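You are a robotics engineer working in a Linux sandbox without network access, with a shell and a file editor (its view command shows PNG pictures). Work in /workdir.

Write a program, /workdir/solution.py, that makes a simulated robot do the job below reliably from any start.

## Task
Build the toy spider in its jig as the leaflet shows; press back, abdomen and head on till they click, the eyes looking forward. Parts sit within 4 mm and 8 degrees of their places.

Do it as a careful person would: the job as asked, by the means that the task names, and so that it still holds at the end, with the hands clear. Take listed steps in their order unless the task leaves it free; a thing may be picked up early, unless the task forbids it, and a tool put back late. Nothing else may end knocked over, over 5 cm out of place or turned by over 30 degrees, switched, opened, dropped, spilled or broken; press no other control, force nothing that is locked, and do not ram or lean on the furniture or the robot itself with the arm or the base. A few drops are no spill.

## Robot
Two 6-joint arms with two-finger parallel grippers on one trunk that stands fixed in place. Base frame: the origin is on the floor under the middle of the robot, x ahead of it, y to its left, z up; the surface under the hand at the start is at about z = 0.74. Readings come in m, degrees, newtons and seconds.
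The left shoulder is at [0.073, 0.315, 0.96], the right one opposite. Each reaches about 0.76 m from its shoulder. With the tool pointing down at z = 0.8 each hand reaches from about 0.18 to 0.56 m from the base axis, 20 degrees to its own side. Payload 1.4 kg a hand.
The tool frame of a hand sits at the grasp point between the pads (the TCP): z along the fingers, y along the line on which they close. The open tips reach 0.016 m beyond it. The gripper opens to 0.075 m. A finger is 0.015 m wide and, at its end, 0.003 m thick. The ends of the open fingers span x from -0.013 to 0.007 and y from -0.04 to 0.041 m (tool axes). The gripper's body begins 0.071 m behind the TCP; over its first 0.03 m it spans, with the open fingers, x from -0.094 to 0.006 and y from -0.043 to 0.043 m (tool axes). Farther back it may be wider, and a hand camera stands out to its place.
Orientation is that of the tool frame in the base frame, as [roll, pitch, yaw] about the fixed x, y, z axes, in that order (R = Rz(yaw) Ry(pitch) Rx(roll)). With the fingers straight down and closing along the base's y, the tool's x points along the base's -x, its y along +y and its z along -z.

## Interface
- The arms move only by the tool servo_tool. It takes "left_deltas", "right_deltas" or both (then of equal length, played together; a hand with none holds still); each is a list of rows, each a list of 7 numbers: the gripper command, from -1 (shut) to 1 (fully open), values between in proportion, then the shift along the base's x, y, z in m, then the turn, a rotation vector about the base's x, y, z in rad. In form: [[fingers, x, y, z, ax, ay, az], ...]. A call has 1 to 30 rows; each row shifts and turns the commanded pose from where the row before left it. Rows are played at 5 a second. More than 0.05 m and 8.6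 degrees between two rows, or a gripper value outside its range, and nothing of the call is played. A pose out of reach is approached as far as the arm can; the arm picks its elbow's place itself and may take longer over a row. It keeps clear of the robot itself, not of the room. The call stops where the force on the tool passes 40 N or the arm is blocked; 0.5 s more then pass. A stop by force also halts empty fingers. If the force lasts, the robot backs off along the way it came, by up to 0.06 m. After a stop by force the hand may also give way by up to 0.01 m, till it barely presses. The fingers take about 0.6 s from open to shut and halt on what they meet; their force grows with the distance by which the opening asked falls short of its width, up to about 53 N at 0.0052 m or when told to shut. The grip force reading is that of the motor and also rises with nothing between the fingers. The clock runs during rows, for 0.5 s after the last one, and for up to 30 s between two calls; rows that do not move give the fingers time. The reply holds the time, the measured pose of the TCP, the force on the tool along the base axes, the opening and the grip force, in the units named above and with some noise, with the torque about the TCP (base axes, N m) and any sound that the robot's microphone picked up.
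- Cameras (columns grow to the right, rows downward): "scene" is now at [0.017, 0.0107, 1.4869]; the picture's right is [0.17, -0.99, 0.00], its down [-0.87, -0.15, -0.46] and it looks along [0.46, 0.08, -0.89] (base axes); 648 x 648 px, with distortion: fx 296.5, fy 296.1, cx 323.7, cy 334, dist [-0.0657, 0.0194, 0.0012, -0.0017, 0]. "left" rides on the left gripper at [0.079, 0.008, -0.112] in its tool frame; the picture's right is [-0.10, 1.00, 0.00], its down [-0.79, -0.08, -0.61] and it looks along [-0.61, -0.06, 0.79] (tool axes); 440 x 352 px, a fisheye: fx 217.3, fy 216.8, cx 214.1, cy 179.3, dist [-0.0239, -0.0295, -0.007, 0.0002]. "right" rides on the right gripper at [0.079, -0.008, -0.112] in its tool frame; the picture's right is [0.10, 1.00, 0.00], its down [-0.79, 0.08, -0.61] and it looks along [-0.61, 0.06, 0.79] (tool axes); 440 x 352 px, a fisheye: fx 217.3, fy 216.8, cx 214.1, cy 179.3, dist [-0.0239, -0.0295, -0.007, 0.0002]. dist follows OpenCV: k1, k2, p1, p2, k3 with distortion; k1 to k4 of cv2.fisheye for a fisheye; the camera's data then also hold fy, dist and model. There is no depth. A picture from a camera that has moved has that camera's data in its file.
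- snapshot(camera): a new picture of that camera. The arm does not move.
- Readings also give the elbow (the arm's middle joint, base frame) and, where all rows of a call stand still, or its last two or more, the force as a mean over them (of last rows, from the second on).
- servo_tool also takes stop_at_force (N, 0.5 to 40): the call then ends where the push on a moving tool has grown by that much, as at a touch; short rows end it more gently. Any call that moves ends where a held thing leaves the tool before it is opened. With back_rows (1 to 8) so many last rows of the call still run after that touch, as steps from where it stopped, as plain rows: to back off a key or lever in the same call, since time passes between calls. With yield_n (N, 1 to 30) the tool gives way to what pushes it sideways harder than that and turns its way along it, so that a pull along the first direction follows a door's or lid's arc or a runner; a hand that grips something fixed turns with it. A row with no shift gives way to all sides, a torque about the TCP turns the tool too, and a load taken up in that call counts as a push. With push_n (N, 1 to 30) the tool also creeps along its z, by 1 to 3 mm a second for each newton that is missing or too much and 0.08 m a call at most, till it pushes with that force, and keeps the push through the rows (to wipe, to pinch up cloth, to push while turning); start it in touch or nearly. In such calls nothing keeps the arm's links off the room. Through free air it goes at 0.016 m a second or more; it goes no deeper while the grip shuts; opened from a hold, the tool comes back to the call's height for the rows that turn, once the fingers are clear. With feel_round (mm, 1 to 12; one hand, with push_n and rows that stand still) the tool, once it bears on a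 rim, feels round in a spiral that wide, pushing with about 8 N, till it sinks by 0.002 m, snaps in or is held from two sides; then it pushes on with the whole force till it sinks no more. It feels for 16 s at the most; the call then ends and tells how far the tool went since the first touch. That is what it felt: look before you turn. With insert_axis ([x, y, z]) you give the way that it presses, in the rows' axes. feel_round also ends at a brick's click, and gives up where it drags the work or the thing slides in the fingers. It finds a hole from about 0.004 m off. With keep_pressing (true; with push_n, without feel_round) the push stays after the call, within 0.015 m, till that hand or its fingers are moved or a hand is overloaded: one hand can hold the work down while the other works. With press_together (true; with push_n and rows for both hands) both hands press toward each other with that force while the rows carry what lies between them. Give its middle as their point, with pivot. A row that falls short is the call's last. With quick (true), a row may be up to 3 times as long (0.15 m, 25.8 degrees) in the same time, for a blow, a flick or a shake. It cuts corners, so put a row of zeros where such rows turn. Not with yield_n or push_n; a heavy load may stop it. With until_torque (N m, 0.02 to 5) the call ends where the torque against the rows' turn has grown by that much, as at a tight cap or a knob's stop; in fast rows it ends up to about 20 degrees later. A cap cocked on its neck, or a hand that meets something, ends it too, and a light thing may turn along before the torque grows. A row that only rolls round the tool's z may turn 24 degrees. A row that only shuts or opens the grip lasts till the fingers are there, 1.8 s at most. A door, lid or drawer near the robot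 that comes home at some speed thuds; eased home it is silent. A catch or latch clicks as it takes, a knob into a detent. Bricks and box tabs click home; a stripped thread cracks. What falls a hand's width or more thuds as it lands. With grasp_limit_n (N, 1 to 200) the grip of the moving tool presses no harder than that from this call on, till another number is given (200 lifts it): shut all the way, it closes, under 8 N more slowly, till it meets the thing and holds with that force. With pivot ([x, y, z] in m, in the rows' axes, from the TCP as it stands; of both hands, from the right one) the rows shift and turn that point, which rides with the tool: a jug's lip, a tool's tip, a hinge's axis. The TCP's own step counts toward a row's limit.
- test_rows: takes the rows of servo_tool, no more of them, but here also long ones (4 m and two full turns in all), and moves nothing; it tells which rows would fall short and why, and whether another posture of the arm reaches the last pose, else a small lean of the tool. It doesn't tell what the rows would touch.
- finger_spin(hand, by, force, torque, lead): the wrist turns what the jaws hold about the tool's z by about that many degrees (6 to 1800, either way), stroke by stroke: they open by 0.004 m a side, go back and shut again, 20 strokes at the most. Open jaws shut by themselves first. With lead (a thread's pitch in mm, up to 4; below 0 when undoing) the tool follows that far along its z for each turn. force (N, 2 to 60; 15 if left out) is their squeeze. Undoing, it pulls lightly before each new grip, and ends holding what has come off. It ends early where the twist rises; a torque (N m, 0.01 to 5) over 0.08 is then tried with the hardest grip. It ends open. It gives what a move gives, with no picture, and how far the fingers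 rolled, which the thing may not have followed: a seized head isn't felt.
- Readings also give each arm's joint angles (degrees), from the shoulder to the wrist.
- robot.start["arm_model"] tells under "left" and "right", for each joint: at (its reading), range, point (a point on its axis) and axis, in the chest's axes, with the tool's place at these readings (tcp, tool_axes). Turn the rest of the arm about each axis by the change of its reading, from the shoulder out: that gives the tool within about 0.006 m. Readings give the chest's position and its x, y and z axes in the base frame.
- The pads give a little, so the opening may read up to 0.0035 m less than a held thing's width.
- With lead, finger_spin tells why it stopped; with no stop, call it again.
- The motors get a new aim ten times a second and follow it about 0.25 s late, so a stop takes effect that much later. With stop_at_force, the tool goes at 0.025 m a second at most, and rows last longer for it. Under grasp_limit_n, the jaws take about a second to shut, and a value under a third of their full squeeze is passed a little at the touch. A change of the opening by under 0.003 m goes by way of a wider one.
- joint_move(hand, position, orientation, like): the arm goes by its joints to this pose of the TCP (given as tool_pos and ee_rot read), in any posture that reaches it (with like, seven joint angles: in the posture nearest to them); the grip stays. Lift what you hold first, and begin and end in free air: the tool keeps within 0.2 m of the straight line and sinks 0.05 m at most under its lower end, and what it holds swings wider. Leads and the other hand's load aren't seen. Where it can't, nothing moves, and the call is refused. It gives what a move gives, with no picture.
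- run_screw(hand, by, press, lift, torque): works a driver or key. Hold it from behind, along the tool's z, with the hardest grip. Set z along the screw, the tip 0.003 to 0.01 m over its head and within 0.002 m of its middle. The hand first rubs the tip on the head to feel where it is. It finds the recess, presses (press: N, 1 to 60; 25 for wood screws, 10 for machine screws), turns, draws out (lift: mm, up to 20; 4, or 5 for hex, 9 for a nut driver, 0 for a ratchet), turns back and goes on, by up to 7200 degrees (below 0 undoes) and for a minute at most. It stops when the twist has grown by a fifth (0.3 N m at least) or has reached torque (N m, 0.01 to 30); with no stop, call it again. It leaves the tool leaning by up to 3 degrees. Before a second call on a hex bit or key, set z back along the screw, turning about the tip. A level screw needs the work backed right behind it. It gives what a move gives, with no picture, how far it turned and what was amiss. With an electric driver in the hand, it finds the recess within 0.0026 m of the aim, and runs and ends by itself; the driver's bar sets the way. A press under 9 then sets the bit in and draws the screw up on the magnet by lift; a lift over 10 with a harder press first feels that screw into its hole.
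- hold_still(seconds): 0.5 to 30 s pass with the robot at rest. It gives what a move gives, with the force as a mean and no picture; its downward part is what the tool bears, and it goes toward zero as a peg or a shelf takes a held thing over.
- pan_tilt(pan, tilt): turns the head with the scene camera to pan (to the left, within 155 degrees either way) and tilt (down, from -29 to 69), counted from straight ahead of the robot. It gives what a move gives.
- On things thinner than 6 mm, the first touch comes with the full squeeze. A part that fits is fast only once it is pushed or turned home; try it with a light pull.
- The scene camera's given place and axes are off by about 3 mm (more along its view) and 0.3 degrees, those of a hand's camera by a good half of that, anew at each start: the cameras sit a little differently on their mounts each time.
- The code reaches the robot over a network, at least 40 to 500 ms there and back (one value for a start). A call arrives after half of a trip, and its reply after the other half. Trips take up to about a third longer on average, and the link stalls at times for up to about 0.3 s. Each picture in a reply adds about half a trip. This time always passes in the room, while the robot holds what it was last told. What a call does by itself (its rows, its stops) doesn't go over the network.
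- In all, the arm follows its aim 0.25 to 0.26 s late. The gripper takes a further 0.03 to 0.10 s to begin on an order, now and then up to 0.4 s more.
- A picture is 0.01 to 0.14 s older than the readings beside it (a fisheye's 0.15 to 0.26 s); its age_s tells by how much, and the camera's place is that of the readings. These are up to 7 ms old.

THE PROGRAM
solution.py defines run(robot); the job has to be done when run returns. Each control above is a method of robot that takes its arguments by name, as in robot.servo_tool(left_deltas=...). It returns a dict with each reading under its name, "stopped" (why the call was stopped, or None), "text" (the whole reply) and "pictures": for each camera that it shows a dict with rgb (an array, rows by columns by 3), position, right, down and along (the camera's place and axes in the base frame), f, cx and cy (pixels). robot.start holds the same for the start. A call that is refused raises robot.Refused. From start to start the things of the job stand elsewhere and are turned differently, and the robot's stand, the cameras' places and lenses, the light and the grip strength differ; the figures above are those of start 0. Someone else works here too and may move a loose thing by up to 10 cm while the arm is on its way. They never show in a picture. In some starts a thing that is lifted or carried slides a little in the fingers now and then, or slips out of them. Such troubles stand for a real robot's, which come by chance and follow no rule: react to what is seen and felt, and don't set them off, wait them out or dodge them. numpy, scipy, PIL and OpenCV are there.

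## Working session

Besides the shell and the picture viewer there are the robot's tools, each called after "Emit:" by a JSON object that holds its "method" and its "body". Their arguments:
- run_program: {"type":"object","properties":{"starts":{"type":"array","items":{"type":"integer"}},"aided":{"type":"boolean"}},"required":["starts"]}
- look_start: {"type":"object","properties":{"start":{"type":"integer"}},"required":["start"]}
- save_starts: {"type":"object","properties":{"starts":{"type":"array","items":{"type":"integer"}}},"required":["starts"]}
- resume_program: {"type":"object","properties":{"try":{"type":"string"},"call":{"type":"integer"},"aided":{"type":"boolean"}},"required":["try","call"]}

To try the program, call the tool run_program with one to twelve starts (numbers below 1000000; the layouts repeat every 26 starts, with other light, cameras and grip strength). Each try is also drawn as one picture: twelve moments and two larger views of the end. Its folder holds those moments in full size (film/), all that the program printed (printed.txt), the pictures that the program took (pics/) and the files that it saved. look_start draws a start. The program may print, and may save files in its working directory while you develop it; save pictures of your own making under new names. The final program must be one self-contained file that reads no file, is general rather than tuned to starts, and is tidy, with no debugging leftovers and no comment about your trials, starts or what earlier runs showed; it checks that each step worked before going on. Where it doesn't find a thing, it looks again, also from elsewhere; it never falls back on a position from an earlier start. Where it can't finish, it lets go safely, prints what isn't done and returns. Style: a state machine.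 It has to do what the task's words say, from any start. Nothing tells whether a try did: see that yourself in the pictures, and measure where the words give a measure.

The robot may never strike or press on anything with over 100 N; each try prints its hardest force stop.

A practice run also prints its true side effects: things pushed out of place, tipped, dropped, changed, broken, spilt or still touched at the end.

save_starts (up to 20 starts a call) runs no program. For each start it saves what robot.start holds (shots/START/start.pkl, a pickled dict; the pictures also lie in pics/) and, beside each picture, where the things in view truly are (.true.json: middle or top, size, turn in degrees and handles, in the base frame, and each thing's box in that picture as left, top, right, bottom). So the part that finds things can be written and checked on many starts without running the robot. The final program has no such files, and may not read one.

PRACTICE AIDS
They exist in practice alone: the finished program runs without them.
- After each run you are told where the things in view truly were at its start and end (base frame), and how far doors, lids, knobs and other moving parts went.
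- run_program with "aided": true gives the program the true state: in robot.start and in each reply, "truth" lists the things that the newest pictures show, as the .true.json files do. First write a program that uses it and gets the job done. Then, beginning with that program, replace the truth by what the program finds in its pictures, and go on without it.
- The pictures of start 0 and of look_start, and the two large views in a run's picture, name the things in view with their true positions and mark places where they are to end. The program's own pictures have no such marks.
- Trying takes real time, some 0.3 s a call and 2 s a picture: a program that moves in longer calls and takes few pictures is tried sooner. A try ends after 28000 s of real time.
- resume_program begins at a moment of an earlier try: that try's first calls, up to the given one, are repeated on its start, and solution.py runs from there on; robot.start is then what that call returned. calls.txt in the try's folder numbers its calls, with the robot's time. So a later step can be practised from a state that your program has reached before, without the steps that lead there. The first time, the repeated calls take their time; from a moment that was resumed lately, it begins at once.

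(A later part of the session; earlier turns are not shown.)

```bash
cd /workdir && cat src/a_geo.py src/b_cam.py src/c_solid.py src/d_kin.py
```

```text
import collections
import enum
import itertools

import cv2
import numpy as np
from scipy.optimize import linear_sum_assignment
from scipy.spatial import ConvexHull, cKDTree
from scipy.spatial.transform import Rotation

MM = 0.001
DEG = np.pi / 180
EX, EY, UP = np.eye(3)
HANDS = ("left", "right")


# ---------------------------------------------------------------- rigid motions

def unit(v):
    v = np.asarray(v, float)
    return v / np.maximum(np.linalg.norm(v, axis=-1, keepdims=True), 1e-12)


def rot(vector):
    return cv2.Rodrigues(np.asarray(vector, float))[0]


def rotvec(R):
    return Rotation.from_matrix(R).as_rotvec()


def pose(R=None, p=(0, 0, 0)):
    T = np.eye(4)
    if R is not None:
        T[:3, :3] = R
    T[:3, 3] = p
    return T


def upright(p, yaw=0.0):
    return pose(rot(UP * yaw), p)


def inv(T):
    return pose(T[:3, :3].T, -T[:3, :3].T @ T[:3, 3])


def apply(T, points):
    return np.asarray(points) @ T[:3, :3].T + T[:3, 3]


def shifted(T, d):
    return pose(T[:3, :3], T[:3, 3] + d)


def nudge(d):
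    """The motion with shift d[:3] and rotation vector d[3:]."""
    return pose(rot(d[3:]), d[:3])


def twist(T):
    """The inverse of nudge."""
    return np.r_[T[:3, 3], rotvec(T[:3, :3])]


def heading(v):
    return np.arctan2(v[1], v[0])


def level(angle):
    return np.array([np.cos(angle), np.sin(angle), 0.0])


def wrap(angle):
    return (angle + np.pi) % (2 * np.pi) - np.pi


def tilt(T):
    return np.arccos(np.clip(T[2, 2], -1, 1))


def norm(v):
    return np.linalg.norm(v, axis=-1)


# ---------------------------------------------------------------- pictures

class Picture:
    """A picture with its lens and the camera's pose.

    `pivot` is the frame about which that pose errs, and `hidden_by` lists the robot's own solids
    in the way; both are given in the camera's frame.
    """

    def __init__(self, data):
        self.rgb = np.asarray(data["rgb"], np.float32)
        self.focal = np.array([data["f"], data.get("fy", data["f"])])
        self.middle = np.array([data["cx"], data["cy"]])
        self.dist = np.asarray(data.get("dist", np.zeros(5)), float)
        self.fisheye = data.get("model") == "fisheye"
        axes = np.c_[data["right"], data["down"], data["along"]]
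        self.pose = pose(Rotation.from_matrix(axes).as_matrix(), data["position"])
        self.pivot, self.hidden_by, self.maps = np.eye(4), [], {}

    def project(self, points):
        """Pixels of points that are given in the camera's frame."""
        x, y, z = np.moveaxis(np.asarray(points), -1, 0)
        if self.fisheye:
            r = np.maximum(np.hypot(x, y), 1e-9)
            t = np.minimum(np.arctan2(r, z), 1.35)
            s = t * np.polyval(np.r_[self.dist[::-1], 1], t * t) / r
            u, v = x * s, y * s
        else:
            k1, k2, p1, p2, k3 = self.dist
            x, y = x / np.maximum(z, 1e-3), y / np.maximum(z, 1e-3)
            r2 = x * x + y * y
            s = 1 + r2 * (k1 + r2 * (k2 + r2 * k3))
            u = x * s + 2 * p1 * x * y + p2 * (r2 + 2 * x * x)
            v = y * s + p1 * (r2 + 2 * y * y) + 2 * p2 * x * y
        return np.stack([u, v], -1) * self.focal + self.middle

    def rays(self, pixels):
        """Unit directions, in the camera's frame, of some pixels."""
        flat = ((np.asarray(pixels, float) - self.middle) / self.focal).reshape(-1, 1, 2)
        undistort = cv2.fisheye.undistortPoints if self.fisheye else cv2.undistortPoints
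        xy = undistort(flat, np.eye(3), self.dist)[:, 0]
        return unit(np.c_[xy, np.ones(len(xy))])

    def covers(self, pixels, margin=4):
        rows, cols = self.rgb.shape[:2]
        inside = ((pixels > margin) & (pixels < np.array([cols, rows]) - 1 - margin)).all(-1)
        if self.fisheye:
            inside &= norm((pixels - self.middle) / self.focal) < 1.0 - margin / self.focal[0]
        return inside

    def tints(self, blur):
        if blur not in self.maps:
            self.maps[blur] = tint(cv2.GaussianBlur(self.rgb, (0, 0), blur))
        return self.maps[blur]

    @staticmethod
    def sample(image, pixels):
        count = pixels.size // 2
        grid = np.zeros((count // 1024 + 1, 1024, 2), np.float32)
        grid.reshape(-1, 2)[:count] = pixels.reshape(-1, 2)
        values = cv2.remap(image, grid, None, cv2.INTER_LINEAR, borderMode=cv2.BORDER_REPLICATE)
        return values.reshape((-1,) + image.shape[2:])[:count].reshape(pixels.shape[:-1] + image.shape[2:])


# ---------------------------------------------------------------- solids and their outlines

TABLE, WOOD, PURPLE, HOLE, ORANGE, BLACK, GREEN, WHITE, PAPER, ROBOT = range(10)
PALETTE = np.array([(172, 180, 148), (170, 128, 86), (85, 52, 112), (32, 18, 42), (200, 85, 32),
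                    (48, 41, 37), (68, 122, 38), (195, 180, 160), (240, 231, 210), (48, 45, 38)], np.float32)


def tint(rgb):
    """Brightness and two hues on a log scale, where light and colour cast only add constants."""
    r, g, b = np.moveaxis(np.log(rgb + 18.0), -1, 0)
    return np.stack([0.2 * (r + g + b), 1.3 * (r - g), 0.8 * (b - g)], -1)


TINTS = tint(PALETTE)


def ring(radius, z=0.0, n=48):
    a = (np.arange(n) + 0.5) * 2 * np.pi / n
    return np.c_[radius * np.cos(a), radius * np.sin(a), np.full(n, z)]


def box(xs, ys, zs):
    return np.array(list(itertools.product(xs, ys, zs)), float)


def drum(radius, z0, z1, n=48):
    return np.vstack([ring(radius, z0, n), ring(radius, z1, n)])


def ball(radius, z0=None, z1=None, n=16):
    """A ball about the origin, or its slice between two heights."""
    low = np.arcsin(max(-0.995, -1 if z0 is None else z0 / radius))
    high = np.arcsin(min(0.995, 1 if z1 is None else z1 / radius))
    angles = np.linspace(low, high, 2 + int((high - low) * n / (2 * np.pi)))
    return np.vstack([ring(radius * np.cos(a), radius * np.sin(a), n) for a in angles])


def facing(direction):
    """A rotation that takes z into the given direction."""
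    axis = np.cross(UP, direction)
    return rot(unit(axis) * np.arctan2(norm(axis), direction[2]))


def rod(a, b, radius):
    a, b = np.asarray(a, float), np.asarray(b, float)
    ends = np.vstack([ball(radius, z1=0), ball(radius, z0=0) + UP * norm(b - a)])
    return ends @ facing(b - a).T + a


class Solid:
    """A union of convex pieces, each (corners in mm, colour), sampled along all their edges."""

    def __init__(self, pieces, step=1.2):
        self.corners = np.vstack([corners for corners, _ in pieces]) * MM
        self.pieces, rows, first = [], [], 0
        for corners, colour in pieces:
            hull = ConvexHull(corners * MM)
            middle = (hull.min_bound + hull.max_bound) / 2
            planes = hull.equations[np.unique(hull.equations.round(6), axis=0, return_index=True)[1]]
            self.pieces.append((planes, colour, middle, norm(hull.points - middle).max()))
            for face, k in itertools.product(range(len(hull.simplices)), range(3)):
                other = hull.neighbors[face, k]
                n1, n2 = hull.equations[face, :3], hull.equations[other, :3]
                if other > face and n1 @ n2 < 1 - 1e-7:
                    i, j = hull.simplices[face, k - 1], hull.simplices[face, k - 2]
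                    length = norm(corners[i] - corners[j])
                    count = int(length / step + 0.75)
                    rows += [(first + i, first + j, (m + 0.5) / count, colour, *n1, *n2) for m in range(count)]
            first += len(corners)
        rows = np.array(rows)
        self.ends, self.share = rows[:, :2].astype(int), rows[:, 2:3]
        a, b = self.corners[self.ends[:, 0]], self.corners[self.ends[:, 1]]
        self.points, self.tangents = a + self.share * (b - a), unit(b - a)
        self.colours, self.n1, self.n2 = rows[:, 3].astype(int), rows[:, 4:7], rows[:, 7:]
        self.sharp = (self.n1 * self.n2).sum(1) < 0.85

    def edges(self, eye):
        """The samples that may lie on an outline seen from `eye`, and their outward directions."""
        sight = eye - self.points
        front1, front2 = (sight * self.n1).sum(1) > 0, (sight * self.n2).sum(1) > 0
        index = np.flatnonzero((front1 != front2) | (self.sharp & front1))
        sight, mean = unit(sight[index]), self.n1[index] + self.n2[index]
        across = unit(np.cross(self.tangents[index], sight))
        across *= np.sign((across * mean).sum(1, keepdims=True))
        smooth = unit(mean - sight * (mean * sight).sum(1, keepdims=True))
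        return index, np.where(self.sharp[index, None], across, smooth)

    def cast(self, eye, rays):
        """Distance and colour of the first piece that each ray meets."""
        depth, colours = np.full(len(rays), np.inf), np.full(len(rays), TABLE)
        for planes, colour, middle, radius in self.pieces:
            offset = middle - eye
            near = np.flatnonzero(offset @ offset - np.maximum(rays @ offset, 0) ** 2 < radius ** 2)
            if len(near):
                slope = rays[near] @ planes[:, :3].T + 1e-12
                t = -(planes[:, :3] @ eye + planes[:, 3]) / slope
                enter, leave = np.where(slope < 0, t, 0).max(1), np.where(slope > 0, t, np.inf).min(1)
                hit = (enter < leave) & (enter < depth[near])
                depth[near[hit]], colours[near[hit]] = enter[hit], colour
        return depth, colours

    def distance(self, points):
        """A lower bound of each point's distance from the solid, below zero inside it."""
        return np.min([(points @ p[:, :3].T + p[:, 3]).max(1) for p, _, _, _ in self.pieces], axis=0)


def cast(scene, rays):
    """Depth, colour and owner along rays; `scene` lists (solid, pose in the camera's frame)."""
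    depth, colour, owner = np.full(len(rays), np.inf), np.full(len(rays), TABLE), np.full(len(rays), -1)
    for number, (solid, T) in enumerate(scene):
        distance, met = solid.cast(inv(T)[:3, 3], rays @ T[:3, :3])
        nearer = distance < depth
        depth[nearer], colour[nearer], owner[nearer] = distance[nearer], met[nearer], number
    return depth, colour, owner


class Outline:
    """The colour edges that a solid at pose T (camera frame) should show among other solids."""

    def __init__(self, picture, solid, T, others=(), most=500):
        self.picture = picture
        eye = inv(T)[:3, 3]
        index, outward = solid.edges(eye)
        seen = np.flatnonzero(picture.covers(picture.project(apply(T, solid.points[index]))))
        seen = seen[np.linspace(0, len(seen) - 1, min(len(seen), 2 * most)).astype(int)]
        index, outward = index[seen], outward[seen]
        points = solid.points[index]
        outward = outward * (norm(points - eye) / picture.focal[0])[:, None]
        probes = np.vstack([points + k * outward for k in (-2.0, -0.5, 0.5, 3.0)])
        _, colour, owner = cast([(solid, T), *others], unit(apply(T, probes)))
        colour, owner = colour.reshape(4, -1), owner.reshape(4, -1)
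        good = (colour[0] == colour[1]) & (colour[2] == colour[3]) & (colour[1] != colour[2])
        good &= (owner[1] == 0) & (colour[2] != ROBOT)
        good &= (colour[1] == solid.colours[index]) | ((owner[2] == 0) & (colour[2] == solid.colours[index]))
        step = TINTS[colour[1]] - TINTS[colour[2]]
        good &= norm(step) > 0.2
        self.index, self.points, self.outward, self.step = index[good], points[good], outward[good], step[good]

    def __len__(self):
        return len(self.points)

    def normals(self, T):
        points = apply(T, self.points)
        along = np.cross(unit(points), self.outward @ T[:3, :3].T)
        tangent = unit(self.picture.project(points + along) - self.picture.project(points))
        return np.c_[tangent[:, 1], -tangent[:, 0]]

    def likeness(self, change):
        """How well changes of tint across the edges (samples x places x 3) suit the expected ones."""
        size = norm(self.step)[:, None]
        along = np.maximum((change * self.step[:, None]).sum(-1) / size, 0)
        return np.minimum(along / (0.7 * size), 1) * (along / (norm(change) + 1e-6)) ** 2

    def scores(self, poses, blur=1.5):
        """Mean likeness of the outline at each of many poses near its own."""
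        if len(self) == 0:
            return np.zeros(len(poses))
        image, results = self.picture.tints(blur), []
        for chunk in np.array_split(np.asarray(poses), 1 + len(poses) * len(self) // 200000):
            spots = []
            for side in (-1, 1):
                points = self.points + side * (1 + 0.8 * blur) * self.outward
                points = (chunk[:, :3, :3] @ points.T).transpose(2, 0, 1) + chunk[:, :3, 3]
                spots.append(self.picture.sample(image, self.picture.project(points)))
            results.append(self.likeness(spots[0] - spots[1]).sum(0) / (len(self) + 3))
        return np.concatenate(results)

    def match(self, T, reach):
        """Seek each edge within `reach` pixels of where pose T puts it."""
        uv, self.normal = self.picture.project(apply(T, self.points)), self.normals(T)
        if len(self) == 0:
            self.found, self.weight = uv, np.zeros(0)
            return
        offsets = np.arange(-int(2 * reach) - 6, int(2 * reach) + 7) * 0.5
        line = uv[:, None] + offsets[:, None] * self.normal[:, None]
        side = 0.6 * self.normal[:, None, ::-1] * (1, -1)
        profile = sum(self.picture.sample(self.picture.rgb, line + k * side) for k in (-1, 0, 1)) / 3
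        tints, offsets = tint(profile), offsets[3:-3]
        like = self.likeness(tints[:, :-6] - tints[:, 6:])
        slope = norm(profile[:, 1:-5] - profile[:, 5:-1])
        before, here, after = slope[:, :-2], slope[:, 1:-1], slope[:, 2:]
        like, offsets = like[:, 1:-1] * ((here >= before) & (here > after)), offsets[1:-1]
        best = (like * np.sqrt(here) * np.exp(-0.5 * (offsets / (reach + 0.5)) ** 2)).argmax(1)
        pick = np.arange(len(best)), best
        bend = np.maximum(2 * here[pick] - before[pick] - after[pick], 1e-6)
        offset = offsets[best] + np.clip(0.25 * (after[pick] - before[pick]) / bend, -0.5, 0.5)
        self.found = uv + offset[:, None] * self.normal
        self.weight = np.clip((like[pick] - 0.12) / 0.3, 0, 1)

    def misses(self, T):
        return ((self.picture.project(apply(T, self.points)) - self.found) * self.normal).sum(1)

    def hits(self, T):
        """How many samples were found where pose T puts them."""
        return np.count_nonzero((np.abs(self.misses(T)) < 1.0) & (self.weight > 0.2))


# ---------------------------------------------------------------- the arm's geometry

class Kinematics:
    """One arm: a turning base, three parallel joints, then two wrist joints whose axes meet."""

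    def __init__(self, start, hand):
        model = start["arm_model"][hand]
        chest = pose(np.array(start["chest axes"]).T, start["chest position"])
        self.used = [i for i, (low, high) in enumerate(model["range"]) if high > low]
        self.rest = np.array(model["at"])[self.used] * DEG
        self.limits = np.array(model["range"])[self.used] * DEG
        self.points = apply(chest, np.array(model["point"])[self.used])
        self.axes = unit(np.array(model["axis"])[self.used] @ chest[:3, :3].T)
        self.tool = chest @ pose(np.array(model["tool_axes"]).T, model["tcp"])
        self.tool[:3, :3] = rot(rotvec(self.tool[:3, :3]))
        p = self.points
        wrist = p[5] + self.axes[5] * ((p[4] - p[5]) @ self.axes[5])
        self.base, self.wrist = p[0], apply(inv(self.tool), wrist)
        self.shoulder = complex(norm((p[1] - p[0])[:2]), p[1, 2] - p[0, 2])
        self.links = norm(p[2] - p[1]), norm(p[3] - p[2]), norm(wrist - p[3])
        self.zero = self.angles(self.tool[None])[0][0]
        self.signs = np.sign(wrap(self.angles(self.forward(self.rest + 0.01)[0][None])[0][0] - self.zero))

    def forward(self, q):
        """The tool's pose, its Jacobian and the places of the joints."""
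        T, axes, points = np.eye(4), [], []
        for axis, point, turn in zip(self.axes, self.points, q - self.rest):
            axes.append(T[:3, :3] @ axis)
            points.append(apply(T, point))
            R = rot(axis * turn)
            T = T @ pose(R, point - R @ point)
        T = T @ self.tool
        return T, np.c_[np.cross(axes, T[:3, 3] - points), axes].T, np.array(points)

    def angles(self, poses):
        wrist = poses[:, :3, :3] @ self.wrist + poses[:, :3, 3] - self.base
        out = unit(wrist * (1, 1, 0))
        side = np.cross(UP, out)
        x, y, z = np.moveaxis(poses[:, :3, :3], -1, 0)
        pitch = np.arctan2(z[:, 2], (z * out).sum(1))
        a, b, c = self.links
        span = (wrist * out).sum(1) + 1j * wrist[:, 2] - c * np.exp(1j * pitch) - self.shoulder
        elbow = np.arccos(np.clip((np.abs(span) ** 2 - a * a - b * b) / (2 * a * b), -1, 1))
        upper = np.angle(span) + np.arctan2(b * np.sin(elbow), a + b * np.cos(elbow))
        return np.c_[heading(out.T), upper, elbow, pitch - upper + elbow, np.arcsin((z * side).sum(1).clip(-1, 1)),
                     np.arctan2((x * side).sum(1), (y * side).sum(1))], a + b - np.abs(span)

    def inverse(self, poses):
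        """Joint angles for one pose or many."""
        poses = np.asarray(poses)
        q = self.rest + self.signs * (self.angles(poses.reshape(-1, 4, 4))[0] - self.zero)
        middle = self.limits.mean(1)
        return (middle + wrap(q - middle)).reshape(poses.shape[:-2] + (6,))

    def margin(self, poses, offsets=0.0):
        """How far inside its reach each pose lies: degrees to a joint's end, or half the mm to full stretch."""
        poses = np.asarray(poses).reshape(-1, 4, 4)
        q = self.inverse(poses) - offsets
        ends = np.minimum(q - self.limits[:, 0], self.limits[:, 1] - q).min(1) / DEG
        return np.minimum(ends, self.angles(poses)[1] / (2 * MM))
```

```bash
cd /workdir && cat src/e_shapes.py src/f_fit.py src/g_arm.py
```

```text
# ---------------------------------------------------------------- the shapes of the kit and the hand (mm)

TABLE_Z = 0.74
TAB = 11 * MM                       # how far a leg's tab reaches into its socket
HIP = np.array([13.2, 0, 1.8])      # where a leg's thigh begins
LEAFLET_SIZE = np.array([140.0, 210, 265])      # how far it leans back, half its width, its height


def lathe(profile, n=48):
    return np.vstack([ring(radius, z, n) for radius, z in profile])


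class Shape:
    """A kind of thing. `heart` is the point by which it is sought, `radius` its reach round that point."""

    def __init__(self, name, pieces, colour=ROBOT, heart=(0, 0, 0), radius=0, step=1.2, round_=False, ankle=None):
        self.name, self.solid, self.colour, self.round = name, Solid(pieces, step), colour, round_
        self.heart, self.radius, self.is_leg = np.array(heart) * MM, radius * MM, ankle is not None
        self.ankle = ankle * MM if self.is_leg else None
        cells = np.unique((self.solid.points / (3 * MM)).round(), axis=0, return_index=True)[1]
        self.cloud = self.solid.points[cells]


def leg_shape(name, colour, knee, ankle, foot):
    """A leg in the x-z plane; the origin is where its tab meets the hip plate."""
    knee, ankle, foot = (np.array([x, 0, z]) for x, z in (knee, ankle, foot))
    pieces = [box((-3.9, 15), (-3.1, 3.1), (0, 5.3)), box((-3.8, 3.8), (-3.1, 3.1), (-TAB / MM, 1)),
              rod(HIP, knee, 3), drum(7, -5.5, 5.5, 24)[:, (0, 2, 1)] + knee,
              rod(knee, ankle, 3), ball(3.9) + ankle, rod(ankle, foot, 2.7)]
    return Shape(name, [(piece, colour) for piece in pieces], colour, knee, 7, 1.0, ankle=ankle)


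def eyes(profile):
    """Two discs on the face of the head, which looks along x."""
    turns = [rot(UP * side * 26.7 * DEG) @ rot(EY * 70.8 * DEG) for side in (-1, 1)]
    return [lathe(profile, 24) @ R.T + (0, 0, 16.9) for R in turns]


def head_shape():
    pieces = [(lathe([(10.2, 0), (16.2, 10.4), (17, 18.7), (14.5, 25.9), (11.8, 29.4), (4, 33)]), GREEN), PEG_HOLE]
    pieces += [(disc, WHITE) for disc in eyes([(5.6, 16), (5.6, 17.1), (5.2, 18)])]
    pieces += [(disc, BLACK) for disc in eyes([(2.3, 18), (2.3, 18.5)])]
    return Shape("head", pieces, GREEN, (0, 0, 17.5), 17, 0.8)


def abdomen_shape():
    radii, heights = (10.7, 23, 25, 23.2, 18.7, 8.2), (0, 11.4, 24.7, 32.8, 41.5, 48)
    bands, pieces = (0, 14.8, 19.2, 26, 30.4, 37, 41.5, 48), [PEG_HOLE]
    for low, high, colour in zip(bands, bands[1:], itertools.cycle((ORANGE, BLACK))):
        levels = np.unique(np.clip(heights, low, high))
        pieces.append((lathe(zip(np.interp(levels, heights, radii), levels)), colour))
    return Shape("abdomen", pieces, ORANGE, (0, 0, 24), 25, round_=True)


def finger_shape(side):
    """The gripping face lies at y = 0."""
    levels = [box((back, front), (side * 0.7, side * thick), (z,)) for z, back, front, thick in (
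        (16, -5.9, 2.9, 2), (13, -10.4, 5.6, 2.6), (-5, -24.4, 4.7, 6.2), (-22, -37, 4.7, 11.7),
        (-42, -60, 4.7, 20.3), (-62, -60, 4.7, 28))]
    return Shape("finger", [(np.vstack(part), ROBOT) for part in (levels[:3], levels[2:4], levels[3:])], step=1.5)


SOCKETS = {angle: upright(level(angle * DEG) * 23 * MM + UP * 22.1 * MM, angle * DEG)
           for angle in (45, 75, 105, 135, -45, -75, -105, -135)}
SLOTS = [upright(np.array([-39.8, y, 22]) * MM) for y in (69, 23, -23, -69)]
PEG_HOLE = (drum(4.3, -0.02, 0.02, 24), HOLE)

SHORT_LEG = leg_shape("short leg", ORANGE, (33.1, 35.7), (60.2, 15.4), (72.1, -13.9))
LONG_LEG = leg_shape("long leg", BLACK, (40.0, 39.9), (73.2, 15.3), (87.9, -13.7))
BACK = Shape("back", [(lathe([(28, 0), (28, 10), (25, 15.5), (21.6, 19), (10.9, 24)], 64), BLACK)],
             BLACK, (0, 0, 8), 28, round_=True)
ABDOMEN, HEAD = abdomen_shape(), head_shape()
BELLY = Shape("belly", [(piece, PURPLE) for piece in (
    drum(32, 6, 22.1, 96), box((-64.3, 71.3), (-11.6, 11.6), (6, 18)), drum(12, 20, 29), drum(3.9, 20, 38, 16),
    drum(3.9, 10, 27, 16) + (-53, 0, 0), drum(3.9, 10, 27, 16) + (60, 0, 0))]
    + [(apply(T, box((-4.43, 4.43), (-3.42, 3.42), (-0.02, 0.02)) * MM) / MM, HOLE) for T in SOCKETS.values()],
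    PURPLE, (0, 0, 22), 32)
JIG = Shape("jig", [(piece, WOOD) for piece in (
    box((-105, 105), (-112, 112), (0, 6)), box((-71, -65.3), (-11, 11), (6, 12.4)),
    *(box(xs, (side * 12.5, side * 17.5), (6, 12.4)) for xs in ((-62, -43.5), (45.5, 69)) for side in (-1, 1)))],
    WOOD, step=4)
LEAFLET = Shape("leaflet", [(np.vstack([box((0, 2), (0,), (0,)) + LEAFLET_SIZE * (top, side, top)
                                        for top in (0, 1) for side in (-1, 1)]), PAPER)], PAPER, step=8)
RACK = Shape("rack", [(box((-60, 60), (-92, 92), (0, 5.1)), WOOD), (np.vstack(
    [drum(4, 0, 22, 16) + (x, y, 0) for x in (-53, -27.4) for y in (-85.8, 85.8)]), WOOD)], WOOD, (0, 0, 5), 75, 3)
FINGERS = {side: finger_shape(side) for side in (-1, 1)}
PALM = Shape("palm", [(piece, ROBOT) for piece in (
    box((-62, 7), (-40, 40), (-56, -72)), box((-94, 7), (-48, 48), (-68, -104)),
    drum(34, -205, -100, 12) + (-44.5, 0, 0))], step=8)
CAMERA = Shape("camera", [(rod((-15, 0, -135), (85, 0, -130), 9), ROBOT)] + [
    (drum(11, -24, 0, 12) @ rot(-37.6 * DEG * EY).T + (79, y, -112.6), ROBOT) for y in (-8, 8)], step=8)


class Thing:
    """A shape at a pose in the room. That pose errs about `pivot`, which is given in the shape's frame."""

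    def __init__(self, shape, T):
        self.shape, self.pose, self.pivot = shape, T, pose(p=shape.heart)
        self.base, self.place = None, None      # the rack or belly on which it sits, and its place there

    @property
    def heart(self):
        return apply(self.pose, self.shape.heart)

    def seat(self, base, place):
        self.base, self.place, self.pose, self.pivot = base, place, base.pose @ place, np.eye(4)


# ---------------------------------------------------------------- finding things in pictures

def spread(shift, turn):
    """Standard deviations of a pose, from mm and degrees (one number or one for each axis)."""
    return np.maximum(np.r_[np.broadcast_to(shift, 3) * MM, np.broadcast_to(turn, 3) * DEG], 1e-7)


FIXED = spread(0, 0)
EDGE_NOISE = 0.8    # pixels; generous, since neighbouring samples err alike


def outline_of(picture, thing, scene, most=500):
    to_camera = inv(picture.pose)
    others = [(t.shape.solid, to_camera @ t.pose) for t in scene if t is not thing] + picture.hidden_by
    return Outline(picture, thing.shape.solid, to_camera @ thing.pose, others, most)


def adjust(views, things, scene, reaches=(3, 1.5, 1.5)):
    """Move cameras and things till the things' outlines lie on the edges in the pictures.

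    `views` and `things` map each picture and thing to the spread of its present pose; the rest of
    `scene` only hides them. Returns, for each thing, the share of its outline that was found.
    """
    movers = {**views, **things}
    first = {m: m.pose for m in movers}
    columns = {m: np.arange(6) + 6 * i for i, m in enumerate(movers)}
    prior = np.concatenate(list(movers.values())) ** -2
    scene = list(things) + [t for t in scene if t not in things]
    for reach in reaches:
        outlines = {(v, t): outline_of(v, t, scene) for v in views for t in things}
        for (view, thing), outline in outlines.items():
            outline.match(inv(view.pose) @ thing.pose, reach)
        for _ in range(4):
            gone = np.concatenate([twist(inv(first[m] @ m.pivot) @ m.pose @ m.pivot) for m in movers])
            H, g = np.diag(prior), prior * gone
            for (view, thing), outline in outlines.items():
                T = inv(view.pose) @ thing.pose
                misses, points = outline.misses(T), apply(T, outline.points)
                slope = np.stack([outline.misses(shifted(T, 1e-5 * e)) - misses for e in np.eye(3)], 1) / 1e-5
                J = np.hstack([sign * np.c_[slope @ F[:3, :3], np.cross(points - F[:3, 3], slope) @ F[:3, :3]]
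                               for sign, F in ((-1, view.pivot), (1, T @ thing.pivot))])
                weight = outline.weight / (1 + (3 * misses / reach) ** 2) / EDGE_NOISE ** 2
                both = np.r_[columns[view], columns[thing]]
                H[np.ix_(both, both)] += J.T @ (J * weight[:, None])
                g[both] += J.T @ (weight * misses)
            step = -np.linalg.solve(H, g)
            for m in movers:
                m.pose = m.pose @ m.pivot @ nudge(step[columns[m]]) @ inv(m.pivot)
    trace(outlines)  # dbg
    return {t: sum(outlines[v, t].hits(inv(v.pose) @ t.pose) for v in views)
            / (5 + sum(len(outlines[v, t]) for v in views)) for t in things}


def rate(picture, things, scene, motions, blur=1.5, most=60):
    """How well the things would suit the picture after each of many small motions in the room."""
    to_camera = inv(picture.pose)
    scene = list(things) + [t for t in scene if t not in things]
    return np.mean([outline_of(picture, t, scene, most).scores(to_camera @ motions @ t.pose, blur) for t in things], 0)


def steps(span, step):
    return np.arange(-int(span / step), int(span / step) + 1) * step


def motions_about(point, turns, shifts):
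    """Every combination of a turn (rotation vectors) about a point and a shift."""
    R = Rotation.from_rotvec(np.reshape(turns, (-1, 3))).as_matrix()
    shifts = np.reshape(shifts, (-1, 3))
    motions = np.tile(np.eye(4), (len(R), len(shifts), 1, 1))
    motions[..., :3, :3] = R[:, None]
    motions[..., :3, 3] = (point - R @ point)[:, None] + shifts
    return motions.reshape(-1, 4, 4)


def slides(point, span, step, turn=0.0, turn_step=1.0):
    """Motions on the table: shifts in mm, and turns in degrees about a point."""
    along = steps(span, step) * MM
    return motions_about(point, np.outer(steps(turn, turn_step) * DEG, UP), box(along, along, (0,)))


def snap_to(picture, things, scene, motions, blur=1.5):
    """Give the things whichever of the motions suits the picture best."""
    scores = rate(picture, things, scene, motions, blur)
    for thing in things:
        thing.pose = motions[scores.argmax()] @ thing.pose
    return scores.max()


def table_tint(picture):
    """The tint of the table cloth, which covers most of the ground before the robot."""
    spots = picture.project(apply(inv(picture.pose), box(steps(0.2, 0.02) + 0.45, steps(0.4, 0.02), (TABLE_Z,))))
    return np.median(picture.sample(picture.tints(1.0), spots[picture.covers(spots)]), axis=0)


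def looks(picture, colour):
    """A generous mask of the pixels that may have this colour."""
    light, red, blue = np.moveaxis(picture.tints(1.0) - table_tint(picture), -1, 0)
    return {WOOD: (red > 0.13) & (blue < 0.05), PURPLE: (red > 0.15) & (blue > 0.25), BLACK: light < -0.25,
            ORANGE: (red > 0.4) & (blue < 0.05), GREEN: (red < -0.15) & (blue < -0.12)}[colour]


def sweep(picture, shape, scene, step, turn_step, keep=4):
    """Seek an upright thing anywhere on the table, in steps of mm and degrees; returns the best few."""
    to_camera = inv(picture.pose)
    mask = looks(picture, shape.colour).astype(np.float32)
    places = box(steps(0.34, step * MM) + 0.5, steps(0.66, step * MM), (TABLE_Z + shape.heart[2],))
    for radius, count, least, most in ((0.2, 3, 0.3, 1), (0.55, 8, 0.5, 1), (1.7, 12, 0, 0.5)):
        spots = picture.project(apply(to_camera, places[:, None] + ring(radius * shape.radius, n=count)))
        share = (picture.sample(mask, spots) * picture.covers(spots)).mean(1)
        places = places[(share >= least) & (share <= most)]
    known = [(t.shape.solid, to_camera @ t.pose) for t in scene] + picture.hidden_by
    depth, colour, _ = cast(known, unit(apply(to_camera, places)))
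    places = places[(depth > norm(apply(to_camera, places))) & (colour != shape.colour)]
    tiles, found = np.floor(places[:, :2] / 0.15) @ (1, 100), []
    for tile in np.unique(tiles):
        here = places[tiles == tile]
        middle = here.mean(0)
        motions = motions_about(middle, np.outer(steps(0 if shape.round else 2, 1) * turn_step * DEG, UP), here - middle)
        for yaw in np.arange(0, 1 if shape.round else 360, 5 * turn_step) * DEG:
            T = upright(middle, yaw) @ pose(p=-shape.heart)
            scores = rate(picture, [Thing(shape, T)], scene, motions, most=40)
            found += [(scores[i], Thing(shape, motions[i] @ T)) for i in np.argsort(-scores)[:40]]
    best = []
    for _, thing in sorted(found, key=lambda item: -item[0]):
        if len(best) < keep and all(norm(thing.heart - b.heart) > 0.025 or thing.pose[:3, 0] @ b.pose[:3, 0] < 0.5
                                    for b in best):
            best.append(thing)
    return best


# ---------------------------------------------------------------- one arm

WIDE = 0.075                        # the jaws' full opening
SAFE_Z = TABLE_Z + 0.085            # whatever stays above this height passes over the kit
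SLACK = np.array([1.0, 0, 0, 0, 1.2, 1.2]) * DEG    # takes up the play of the joints that a descent doesn't turn


class Trouble(Exception):
    """A step did not work."""


def hand_parts(opening):
    """The shapes of the hand with their poses in the tool's frame."""
    fingers = [(shape, pose(p=EY * side * opening / 2)) for side, shape in FINGERS.items()]
    return fingers + [(PALM, np.eye(4)), (CAMERA, np.eye(4))]


HAND_CORNERS = np.vstack([apply(T, shape.solid.corners) for shape, T in hand_parts(WIDE)])


def difference(A, B):
    """The shift and the turn, along the room's axes, that lead from pose B to pose A."""
    return np.r_[A[:3, 3] - B[:3, 3], rotvec(A[:3, :3] @ B[:3, :3].T)]


def intrusion(leaflet, points, margin):
    """How far some points must draw back to keep a margin from the leaflet."""
    x, y, z = apply(inv(leaflet.pose), points).T
    depth, half, height = LEAFLET_SIZE * MM
    return np.max((x - z * depth / height + margin)[(np.abs(y) < half + margin) & (z < height + margin)], initial=0)


class Arm:
    """Moves by true poses. It learns from sightings how its readings err, and from these how it trails."""

    def __init__(self, robot, name):
        self.robot, self.name, self.kin = robot, name, Kinematics(robot.start, name)
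        self.error = np.zeros(9)                # of the joint readings, then of the base's place
        self.doubt = np.diag(np.r_[np.full(6, 2.5 * DEG), np.full(3, 6 * MM)] ** 2)
        self.trails = []                        # joint angles, and how far the tool came to rest from its command there
        self.sighted_at, self.leaflet, self.parked = None, None, False
        self.held, self.in_hand, self.held_width, self.opening = None, np.eye(4), 0.0, WIDE
        self.take(robot.start)
        self.command = self.read
        self.mount = inv(self.read) @ Picture(robot.start["pictures"][name]).pose

    def take(self, reply):
        self.reply = reply
        turn = Rotation.from_euler("xyz", reply[self.name + "_ee_rot"], degrees=True)
        self.read = pose(turn.as_matrix(), reply[self.name + "_tool_pos"])
        self.joints, self.width = self.kin.inverse(self.read), reply[self.name + "_width"]
        self.push = reply.get(self.name + "_mean force", reply[self.name + "_force"])[2]
        self.update()

    def update(self):
        self.pose = shifted(self.kin.forward(self.joints + self.error[:6])[0], self.error[6:])
        if self.held:
            self.held.pose = self.pose @ self.in_hand

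    def correct(self, T):
        """Learn that the tool truly stands at T."""
        travel = 0.0 if self.sighted_at is None else norm(self.joints - self.sighted_at)
        self.doubt[:6, :6] += np.eye(6) * (0.15 * DEG + 0.008 * travel) ** 2
        J = np.c_[self.kin.forward(self.joints + self.error[:6])[1], np.eye(6)[:, :3]]
        gain = self.doubt @ J.T @ np.linalg.inv(J @ self.doubt @ J.T + np.diag(spread(0.1, 0.05) ** 2))
        for _ in range(4):
            self.error += gain @ difference(T, self.pose)
            self.update()
        self.doubt -= gain @ J @ self.doubt
        self.sighted_at = self.joints

    def joints_for(self, poses):
        return self.kin.inverse(pose(p=-self.error[6:]) @ poses) - self.error[:6]

    def margin(self, poses):
        """How far inside its reach the arm is at some tool poses and on the way down to them."""
        return np.min([self.kin.margin(pose(p=UP * z - self.error[6:]) @ poses, self.error[:6]) for z in (0, 0.07)], 0)

    def trail(self, q):
        """How far the tool will rest from its command, judging by the nearest postures so far."""
        if not self.trails:
            return np.zeros(6)
        postures, trails = map(np.array, zip(*self.trails))
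        return np.average(trails, 0, (norm(postures - q) ** 2 + (6 * DEG) ** 2) ** -2)

    def play(self, rows):
        """Play rows of shift and turn, and tell whether they all went through."""
        for first in range(0, len(rows), 30):
            grip = np.clip(2 * self.opening / WIDE - 1, -1, 1)
            deltas = [[float(v) for v in (grip, *row)] for row in rows[first:first + 30]]
            self.take(self.robot.servo_tool(**{self.name + "_deltas": deltas}))
            halted = bool(self.reply["stopped"]) or "out of reach" in self.reply["text"]
            if halted:
                self.command = self.read
            if self.held and self.width < self.held_width / 2:
                name, self.held = self.held.shape.name, None
                raise Trouble(f"the {name} slipped out of the fingers")
            if halted:
                return False
        return True

    def through(self, path, step, rest):
        """Command a path of joint readings, in straight rows of at most `step` (for all or for each), then rest."""
        rows = []
        for q, most in zip(path, np.broadcast_to(step, len(path))):
            T, trail = self.kin.forward(q)[0], self.trail(q)
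            goal = pose(rot(trail[3:]) @ T[:3, :3], T[:3, 3] + trail[:3])
            change = difference(goal, self.command)
            count = int(max(norm(change[:3]) / most, norm(change[3:]) / (7 * DEG))) + 1
            rows += [change / count] * count
            self.command = goal
        self.parked = False
        return self.play(rows + [np.zeros(6)] * rest)

    def move(self, *poses, step=4 * MM, rest=1):
        return self.through(self.joints_for(np.array(poses)), step, rest)

    def grip(self, opening):
        self.opening = opening
        self.play([np.zeros(6)] * 2)

    def above(self, T):
        """A tool pose raised, and drawn back from the leaflet, till hand and load pass over the kit."""
        load = [apply(self.in_hand, self.held.shape.cloud)] if self.held else []
        points = apply(T, np.vstack([HAND_CORNERS] + load))
        shift = UP * max(0.0, SAFE_Z - points[:, 2].min())
        if self.leaflet:
            shift -= EX * intrusion(self.leaflet, points + shift, 0.025)
        return shifted(T, shift)

    def travel(self, T):
        """Rise, then swing over the kit till the tool stands above T."""
        first, last = self.kin.inverse([self.above(self.pose), self.above(T)])
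        count = int(np.abs((last - first) / (3, 5, 6, 6, 6, 6)).max() / DEG) + 2
        path = [self.above(self.kin.forward(q)[0]) for q in np.linspace(first, last, count)]
        if not self.move(*path, step=0.04) and norm(self.pose[:3, 3] - path[-1][:3, 3]) > 0.03:
            raise Trouble(f"the {self.name} arm was held up on its way")

    def settle(self, T, back=UP):
        """Come to rest at T, always from the same side, so that friction and play repeat."""
        start, goal = self.joints_for(np.array([shifted(T, back * 0.01), T]))
        if self.through([start, start + SLACK, start + SLACK, start, goal], np.array([12, 6, 6, 4, 4]) * MM, 1):
            self.trails.append((goal, difference(self.command, self.read)))
        note("settle", difference(T, self.pose) / spread(1, 1), self.push)  # dbg

    def park(self):
        if not self.parked:
            aside = (0.2, 0.16 * np.sign(self.kin.base[1]), 0.04)
            self.travel(pose(np.diag([-1.0, 1, -1]), self.kin.base + aside))
            self.parked = True

    def hover_over(self, point, height):
        """Go where the hand's camera looks down at a point."""
        out = unit((point - self.kin.base) * (1, 1, 0))
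        across = np.cross(UP, out)
        poses = np.array([self.above(pose(rot(-across * lean * DEG) @ np.c_[-out, across, -UP],
                                          point + UP * height - out * (0.04 + short)))
                          for short in np.arange(0, 0.4, 0.02) for lean in range(0, 41, 10)])
        T = poses[np.minimum(self.margin(poses), 12).argmax()]
        self.travel(shifted(T, UP * 0.01))
        self.settle(T)

    def look(self):
        picture = Picture(self.robot.snapshot(camera=self.name)["pictures"][self.name])
        picture.pose, picture.pivot = self.pose @ self.mount, inv(self.mount)
        picture.hidden_by = [(shape.solid, picture.pivot @ T) for shape, T in hand_parts(self.width)[:3]]
        return picture

    def find_mount(self):
        """Learn where the camera sits on the hand from the outline of the fingers."""
        for opening, doubt in ((WIDE, 2.0), (0.02, 0.5)):
            self.grip(opening)
            picture = self.look()
            picture.pose, picture.pivot, picture.hidden_by = self.mount, np.eye(4), []
            parts = [Thing(*part) for part in hand_parts(self.width)[:3]]
            adjust({picture: spread(doubt, doubt / 10)}, {part: FIXED for part in parts[:2]}, parts, (5, 3, 1.5))
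            note("mount", twist(inv(self.mount) @ picture.pose) / spread(1, 1))  # dbg
            self.mount = picture.pose
```

```bash
cd /workdir && cat src/h_plan.py src/i_bench.py
```

```text
# ---------------------------------------------------------------- grasps and ways

class Grasp:
    """The jaws close along `closing` and point along `pointing`, with `spot` (mm, tool) at the part's `point`."""

    def __init__(self, closing, pointing, point, spot, width, cost):
        R = np.c_[np.cross(closing, pointing), closing, pointing]
        self.pose, self.point, self.width, self.cost = pose(R, point - R @ spot * MM), point, width, cost
        self.before = min(WIDE, width + (0.012 if width < 0.02 else 0.02))      # the openings
        self.after = width + 0.008


def leg_grasps(shape):
    """Best across the rim of the knee, which shows the leg from its side; else by the knee's faces or the shin."""
    knee, shin = shape.heart, unit(shape.ankle - shape.heart)
    fork = unit(shin + unit(HIP * MM - knee))
    rim = np.cross(fork, EY)
    for flip, lean in itertools.product((1, -1), steps(60, 5)):
        c, s, cost = np.cos(lean * DEG), np.sin(lean * DEG), abs(lean) / 3
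        depth = 7.8 * c - np.hypot(2.8 * s, 4.2 * c)        # any deeper, the tips would meet thigh and shin
        yield Grasp(flip * rim, rot(rim * lean * DEG) @ fork, knee, (-1.5, 0, 16 - depth), 0.014, cost)
        yield Grasp(flip * EY, rot(EY * lean * DEG) @ -UP, knee, (-3, 0, 6), 0.012, cost + 25)
        for slant in (-15, 0, 15):
            R = rot(shin * lean * DEG) @ rot(EY * slant * DEG)
            yield Grasp(flip * R @ EY, R @ np.cross(EY, shin), (knee + shape.ankle) / 2 + 1.5 * MM * shin,
                        (-3.5, 0, 10), 0.006, cost + abs(slant) / 3 + 30)


def round_grasps(shape):
    """Across the widest part, by the very tips where the hand lies flat to reach far; the head best by its ears."""
    leans = np.r_[steps(45, 5), np.outer((1, -1), (48, 51, 54, 57)).flat]
    for yaw, lean in itertools.product(np.arange(0, 360, 10), leans):
        closing = level(yaw * DEG)
        spot = (-1.5, 0, 12) if abs(lean) > 45 else (-1.5, 0, 10) if shape is BACK else (-3.5, 0, 6)
        cost = abs(lean) / 3 + (shape is HEAD) * 20 * (1 + closing[1])
        yield Grasp(closing, rot(closing * lean * DEG) @ -UP, shape.heart, spot, 2 * shape.radius, cost)


GRASPS = {shape: list((leg_grasps if shape.is_leg else round_grasps)(shape))
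          for shape in (SHORT_LEG, LONG_LEG, BACK, ABDOMEN, HEAD)}

Move = collections.namedtuple("Move", "cost arm part grasp goal")


def way_out(T):
    """The steepest direction in which open jaws can leave what lies between them."""
    return unit(UP - T[:3, 1] * T[2, 1])


def turned(T, step=10):
    """A pose turned to all sides."""
    return [pose(rot(UP * yaw * DEG) @ T[:3, :3], T[:3, 3]) for yaw in range(0, 360, step)]


class Planner:
    """Finds the arm and the grasp that take one part somewhere."""

    def __init__(self, arms, bench, part, to_come=()):
        self.arms, self.bench, self.part, self.known = arms, bench, part, {}
        self.cloud = np.vstack([apply(t.pose, t.shape.cloud) for t in (*bench.things, *to_come) if t is not part])

    def clear(self, T, opening):
        """Whether the hand keeps off the table and all other things."""
        points = apply(inv(T), self.cloud[norm(self.cloud - T[:3, 3]) < 0.2])
        for (shape, P), room in zip(hand_parts(opening), (0.5 * MM, 0.5 * MM, 5 * MM, 3.5 * MM)):
            corners = apply(P, shape.solid.corners)
            near = points[((points > corners.min(0) - room) & (points < corners.max(0) + room)).all(1)]
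            if min(apply(T, corners)[:, 2].min() - TABLE_Z, shape.solid.distance(apply(inv(P), near)).min(initial=1)) < room:
                return False
        return intrusion(self.bench.leaflet, apply(T, HAND_CORNERS), 8 * MM) == 0

    def accessible(self, T, opening):
        """Whether the hand is clear at a pose and on its way out of it."""
        key = (*T[:3].round(3).flat, opening)
            out = way_out(T) * 0.012
            self.known[key] = all(self.clear(shifted(T, d), opening) for d in (0 * UP, out, 2 * out, 2 * out + 0.025 * UP))

    def move(self, start, goals):
        """The best move of the part from one pose to any of some others, or None."""
        grasps, goals, options = GRASPS[self.part.shape], np.array(goals), []
        poses = np.array([g.pose for g in grasps])
        for arm in self.arms:
            first = arm.margin(start @ poses)
            usable = np.flatnonzero(first > 4)
            ends = goals[:, None] @ poses[usable]
            last = arm.margin(ends).reshape(ends.shape[:2])
            roll = np.abs(arm.kin.inverse(ends)[..., 5]) + np.abs(arm.kin.inverse(start @ poses[usable])[:, 5])
            costs = 2 * roll - 0.7 * (np.minimum(first[usable], 14) + np.minimum(last, 14))
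            options += [Move(costs[i, j] + grasps[usable[j]].cost, arm, self.part, grasps[usable[j]], goals[i])
                        for i, j in np.argwhere(last > 4)]
        for move in sorted(options, key=lambda m: m.cost):
            grasp = move.grasp
            if self.accessible(start @ grasp.pose, grasp.before) and self.accessible(move.goal @ grasp.pose, grasp.after):
                return move
        return None

    def free_spots(self):
        """Places with room round them on the table before the jig, the handiest first."""
        x, y, _ = self.bench.belly.heart
        spots = box(np.arange(0.29, x, 0.02), y + steps(0.24, 0.02), (TABLE_Z,))
        room = cKDTree(self.cloud[:, :2]).query(spots[:, :2])[0]
        stretch = np.min([np.abs(norm((spots - arm.kin.base)[:, :2]) - 0.37) for arm in self.arms], 0)
        chosen = []
        for i in np.argsort(stretch + 0.2 * np.abs(spots[:, 1]) - 2 * np.minimum(room, 0.09)):
            if room[i] > 0.05 and all(norm(spots[i] - other) > 0.07 for other in chosen):
                chosen.append(spots[i])
        return chosen

    def detour(self, goals):
        """A move to a place on the table from which one of the goals can be reached, or None."""
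        for spot in self.free_spots():
            stops = [T for T in turned(upright(spot), 30) if self.move(T, goals)]
            move = stops and self.move(self.part.pose, stops)
            if move:
                return move
        return None


# ---------------------------------------------------------------- what stands on the table

LOOSE = spread((6, 6, 0.3), (0.2, 0.2, 4))
IN_JIG = spread((0.7, 0.7, 0.05), (0.05, 0.05, 0.7))
IN_PLACE = spread(1.0, 2.5)
EYE_SPOTS = np.vstack(eyes([(4.0, 18)])) * MM


def without_spin(doubt, shape):
    """A round thing's turn about its own axis can't be seen."""
    return doubt * (1, 1, 1, 1, 1, 1e-3 if shape.round else 1)


class Bench:
    """The things on the table as last seen."""

    def __init__(self):
        self.things, self.belly, self.jig, self.leaflet = [], None, None, None

    def of(self, shape):
        return [t for t in self.things if t.shape is shape]

    def on(self, base):
        return [t for t in self.things if t.base is base]

    def near(self, point, radius=0.22):
        return [t for t in self.things if norm(t.heart - point) < radius]

    def best_group(self, picture, groups, least):
        """Add whichever group of things suits the picture best, if it suits well enough."""
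        scores = [snap_to(picture, g, self.near(g[0].heart), slides(g[0].heart, 6, 2, 4, 2), 1.0) for g in groups]
        note("found", groups and groups[0][0].shape.name, np.sort(scores)[::-1][:4] * 100)  # dbg
        if max(scores, default=0) < least:
            return None
        self.things += groups[np.argmax(scores)]
        return groups[np.argmax(scores)]

    def survey(self, picture):
        """Seek whatever is still missing in a picture of the whole table, and tell whether all is there."""
        if not self.belly:
            groups = [[t, Thing(JIG, t.pose)] for t in sweep(picture, BELLY, [], 5, 6, 8) if t.pose[0, 0] > 0]
            if not self.best_group(picture, groups, 0.4):
                return False
            self.belly, self.jig = self.things
            self.leaflet = Thing(LEAFLET, shifted(self.jig.pose, EX * 0.21))
            shifts = box(steps(0.09, 0.006), steps(0.2, 0.008), (0,))
            snap_to(picture, [self.leaflet], [], motions_about(self.leaflet.heart, np.outer(steps(12, 2) * DEG, UP), shifts), 2)
        for _ in range(2 - len(self.of(RACK))):
            groups = [self.filled(Thing(RACK, t.pose @ upright((0, 0, 0), turn)), order)
                      for t in sweep(picture, RACK, self.things + [self.leaflet], 7, 6)
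                      for turn in (0, np.pi) for order in (1, -1)]
            self.best_group(picture, groups, 0.3)
        for shape in (ABDOMEN, BACK, HEAD):
            if not self.of(shape):
                self.best_group(picture, [[t] for t in sweep(picture, shape, self.things + [self.leaflet], 3, 12, 8)], 0.3)
        return len(self.of(RACK)) == 2 and all(self.of(shape) for shape in (ABDOMEN, BACK, HEAD))

    @staticmethod
    def filled(rack, order):
        """A rack with two short legs at one end and two long ones at the other."""
        legs = [Thing(shape, None) for shape in (SHORT_LEG, SHORT_LEG, LONG_LEG, LONG_LEG)[::order]]
        for leg, slot in zip(legs, SLOTS):
            leg.seat(rack, slot)
        return [rack] + legs

    def sight_jig(self, arm, picture):
        """Correct the arm's pose by the jig, and find the belly in it."""
        first = arm.sighted_at is None
        eye, scene = picture.pose[:3, 3], [t for t in self.near(self.belly.heart) if t is not arm.held]
        if arm.held:
            picture.hidden_by.append((arm.held.shape.solid, picture.pivot @ arm.in_hand))
        swings = steps(9 if first else 3, 0.6) * DEG
        turns = box(swings, swings, steps(4 * first, 2) * DEG) @ facing(unit(self.belly.heart - eye)).T
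        motions = motions_about(eye, turns, np.zeros(3))
        picture.pose = inv(motions[rate(picture, [self.belly, self.jig], scene, motions).argmax()]) @ picture.pose
        self.belly.pose = self.jig.pose
        adjust({picture: spread(8, 4)}, {self.jig: FIXED, self.belly: FIXED}, scene, (6, 4) if first else (4,))
        shares = adjust({picture: spread(3, 1.5)}, {self.jig: FIXED, self.belly: IN_JIG}, scene, (2.5, 1.5))
        T = picture.pose @ inv(arm.mount)
        note("jig", *shares.values(), difference(T, arm.pose) / spread(1, 1), "belly", difference(self.belly.pose, self.jig.pose)[[0, 1, 5]] / (MM, MM, DEG))  # dbg
        if shares[self.belly] < 0.35:
            raise Trouble("the belly was not recognised")
        arm.correct(T)

    def sight_loose(self, arm, picture, part):
        """Find a part, and the rack in which it may stand, near where it was last seen."""
        scene, base = self.near(part.heart), part.base or part
        before = part.pose  # dbg
        legs = self.on(base)
        snap_to(picture, [base] + legs, scene, slides(base.heart, 16, 1.6, 6 if legs else 0, 2))
        if part.shape is HEAD:
            self.find_eyes(picture, part)
        doubt = without_spin(LOOSE, base.shape)
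        shares = adjust({picture: spread(2.5, 1) if legs else spread(1, 0.3)}, {base: doubt}, scene, (5, 3, 1.5))
        base.pose = upright((*base.pose[:2, 3], TABLE_Z), heading(base.pose[:, 0]))
        for leg in legs:
            leg.seat(base, leg.place)
        if legs:
            shares = adjust({picture: spread(0.5, 0.2)}, {base: FIXED, part: IN_PLACE}, scene, (4, 2, 1.5))
        T = picture.pose @ inv(arm.mount)
        note("loose", *shares.values(), difference(T, arm.pose) / spread(1, 1), "part", difference(part.pose, before) / spread(1, 1), legs and twist(inv(base.pose @ part.place) @ part.pose) / spread(1, 1), truth_of(part))  # dbg
        if shares[part] < 0.4:
            return False
        arm.correct(T)
        return True

    @staticmethod
    def find_eyes(picture, head):
        """Turn the head till its eyes cover what is not green on it."""
        T = inv(picture.pose) @ head.pose
        redness = picture.tints(0.7)[..., 1]
        green = np.median(picture.sample(redness, picture.project(apply(T, ball(10) * MM + HEAD.heart))))
        turns, scores = steps(180, 5) * DEG, []
        for turn in turns:
            spots = apply(T @ upright((0, 0, 0), turn), EYE_SPOTS)
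            shown = np.maximum(-(unit(spots - apply(T, HEAD.heart)) * unit(spots)).sum(1), 0)
            white = np.clip((picture.sample(redness, picture.project(spots)) - green) / 0.25 - 1, -1, 1)
            scores.append(np.mean(shown * white) - 0.003 * abs(turn))
        note("eyes", turns[np.argmax(scores)] / DEG, max(scores))  # dbg
        head.pose = head.pose @ upright((0, 0, 0), turns[np.argmax(scores)])

    def sight_held(self, arm, picture, grasp):
        """Find how the part lies in the fingers."""
        part = arm.held
        part.pivot = pose(grasp.pose[:3, :3], grasp.point)
        part.pose = shifted(part.pose, -arm.pose[:3, 1] * apply(arm.in_hand, grasp.point)[1])
        doubt = spread((1.0, 0.3, 1.0), 2.5 if part.shape.is_leg else (1, 2, 1))
        share = adjust({picture: FIXED}, {part: doubt}, self.near(part.heart), (5, 3, 1.5))[part]
        note("held", share, twist(inv(arm.pose) @ part.pose @ grasp.pose) / spread(1, 1), arm.width * 1000)  # dbg
        arm.in_hand = inv(arm.pose) @ part.pose
        return share

    def sight_fitted(self, picture, part):
        """Find a part on the belly, and tell whether it sits in its place."""
        part.seat(self.belly, part.place)
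        doubt = without_spin(spread((0.7, 0.7, 3), 2.5), part.shape)
        share = adjust({picture: FIXED}, {part: doubt}, self.near(part.heart), (5, 3, 1.5))[part]
        off = twist(inv(self.belly.pose @ part.place) @ part.pose)
        note("FITTED", part.shape.name, share, off / spread(1, 1), truth_of(part))  # dbg
        return share > 0.35 and norm(off[:3]) < 3.5 * MM and norm(off[3:]) < 7 * DEG
```

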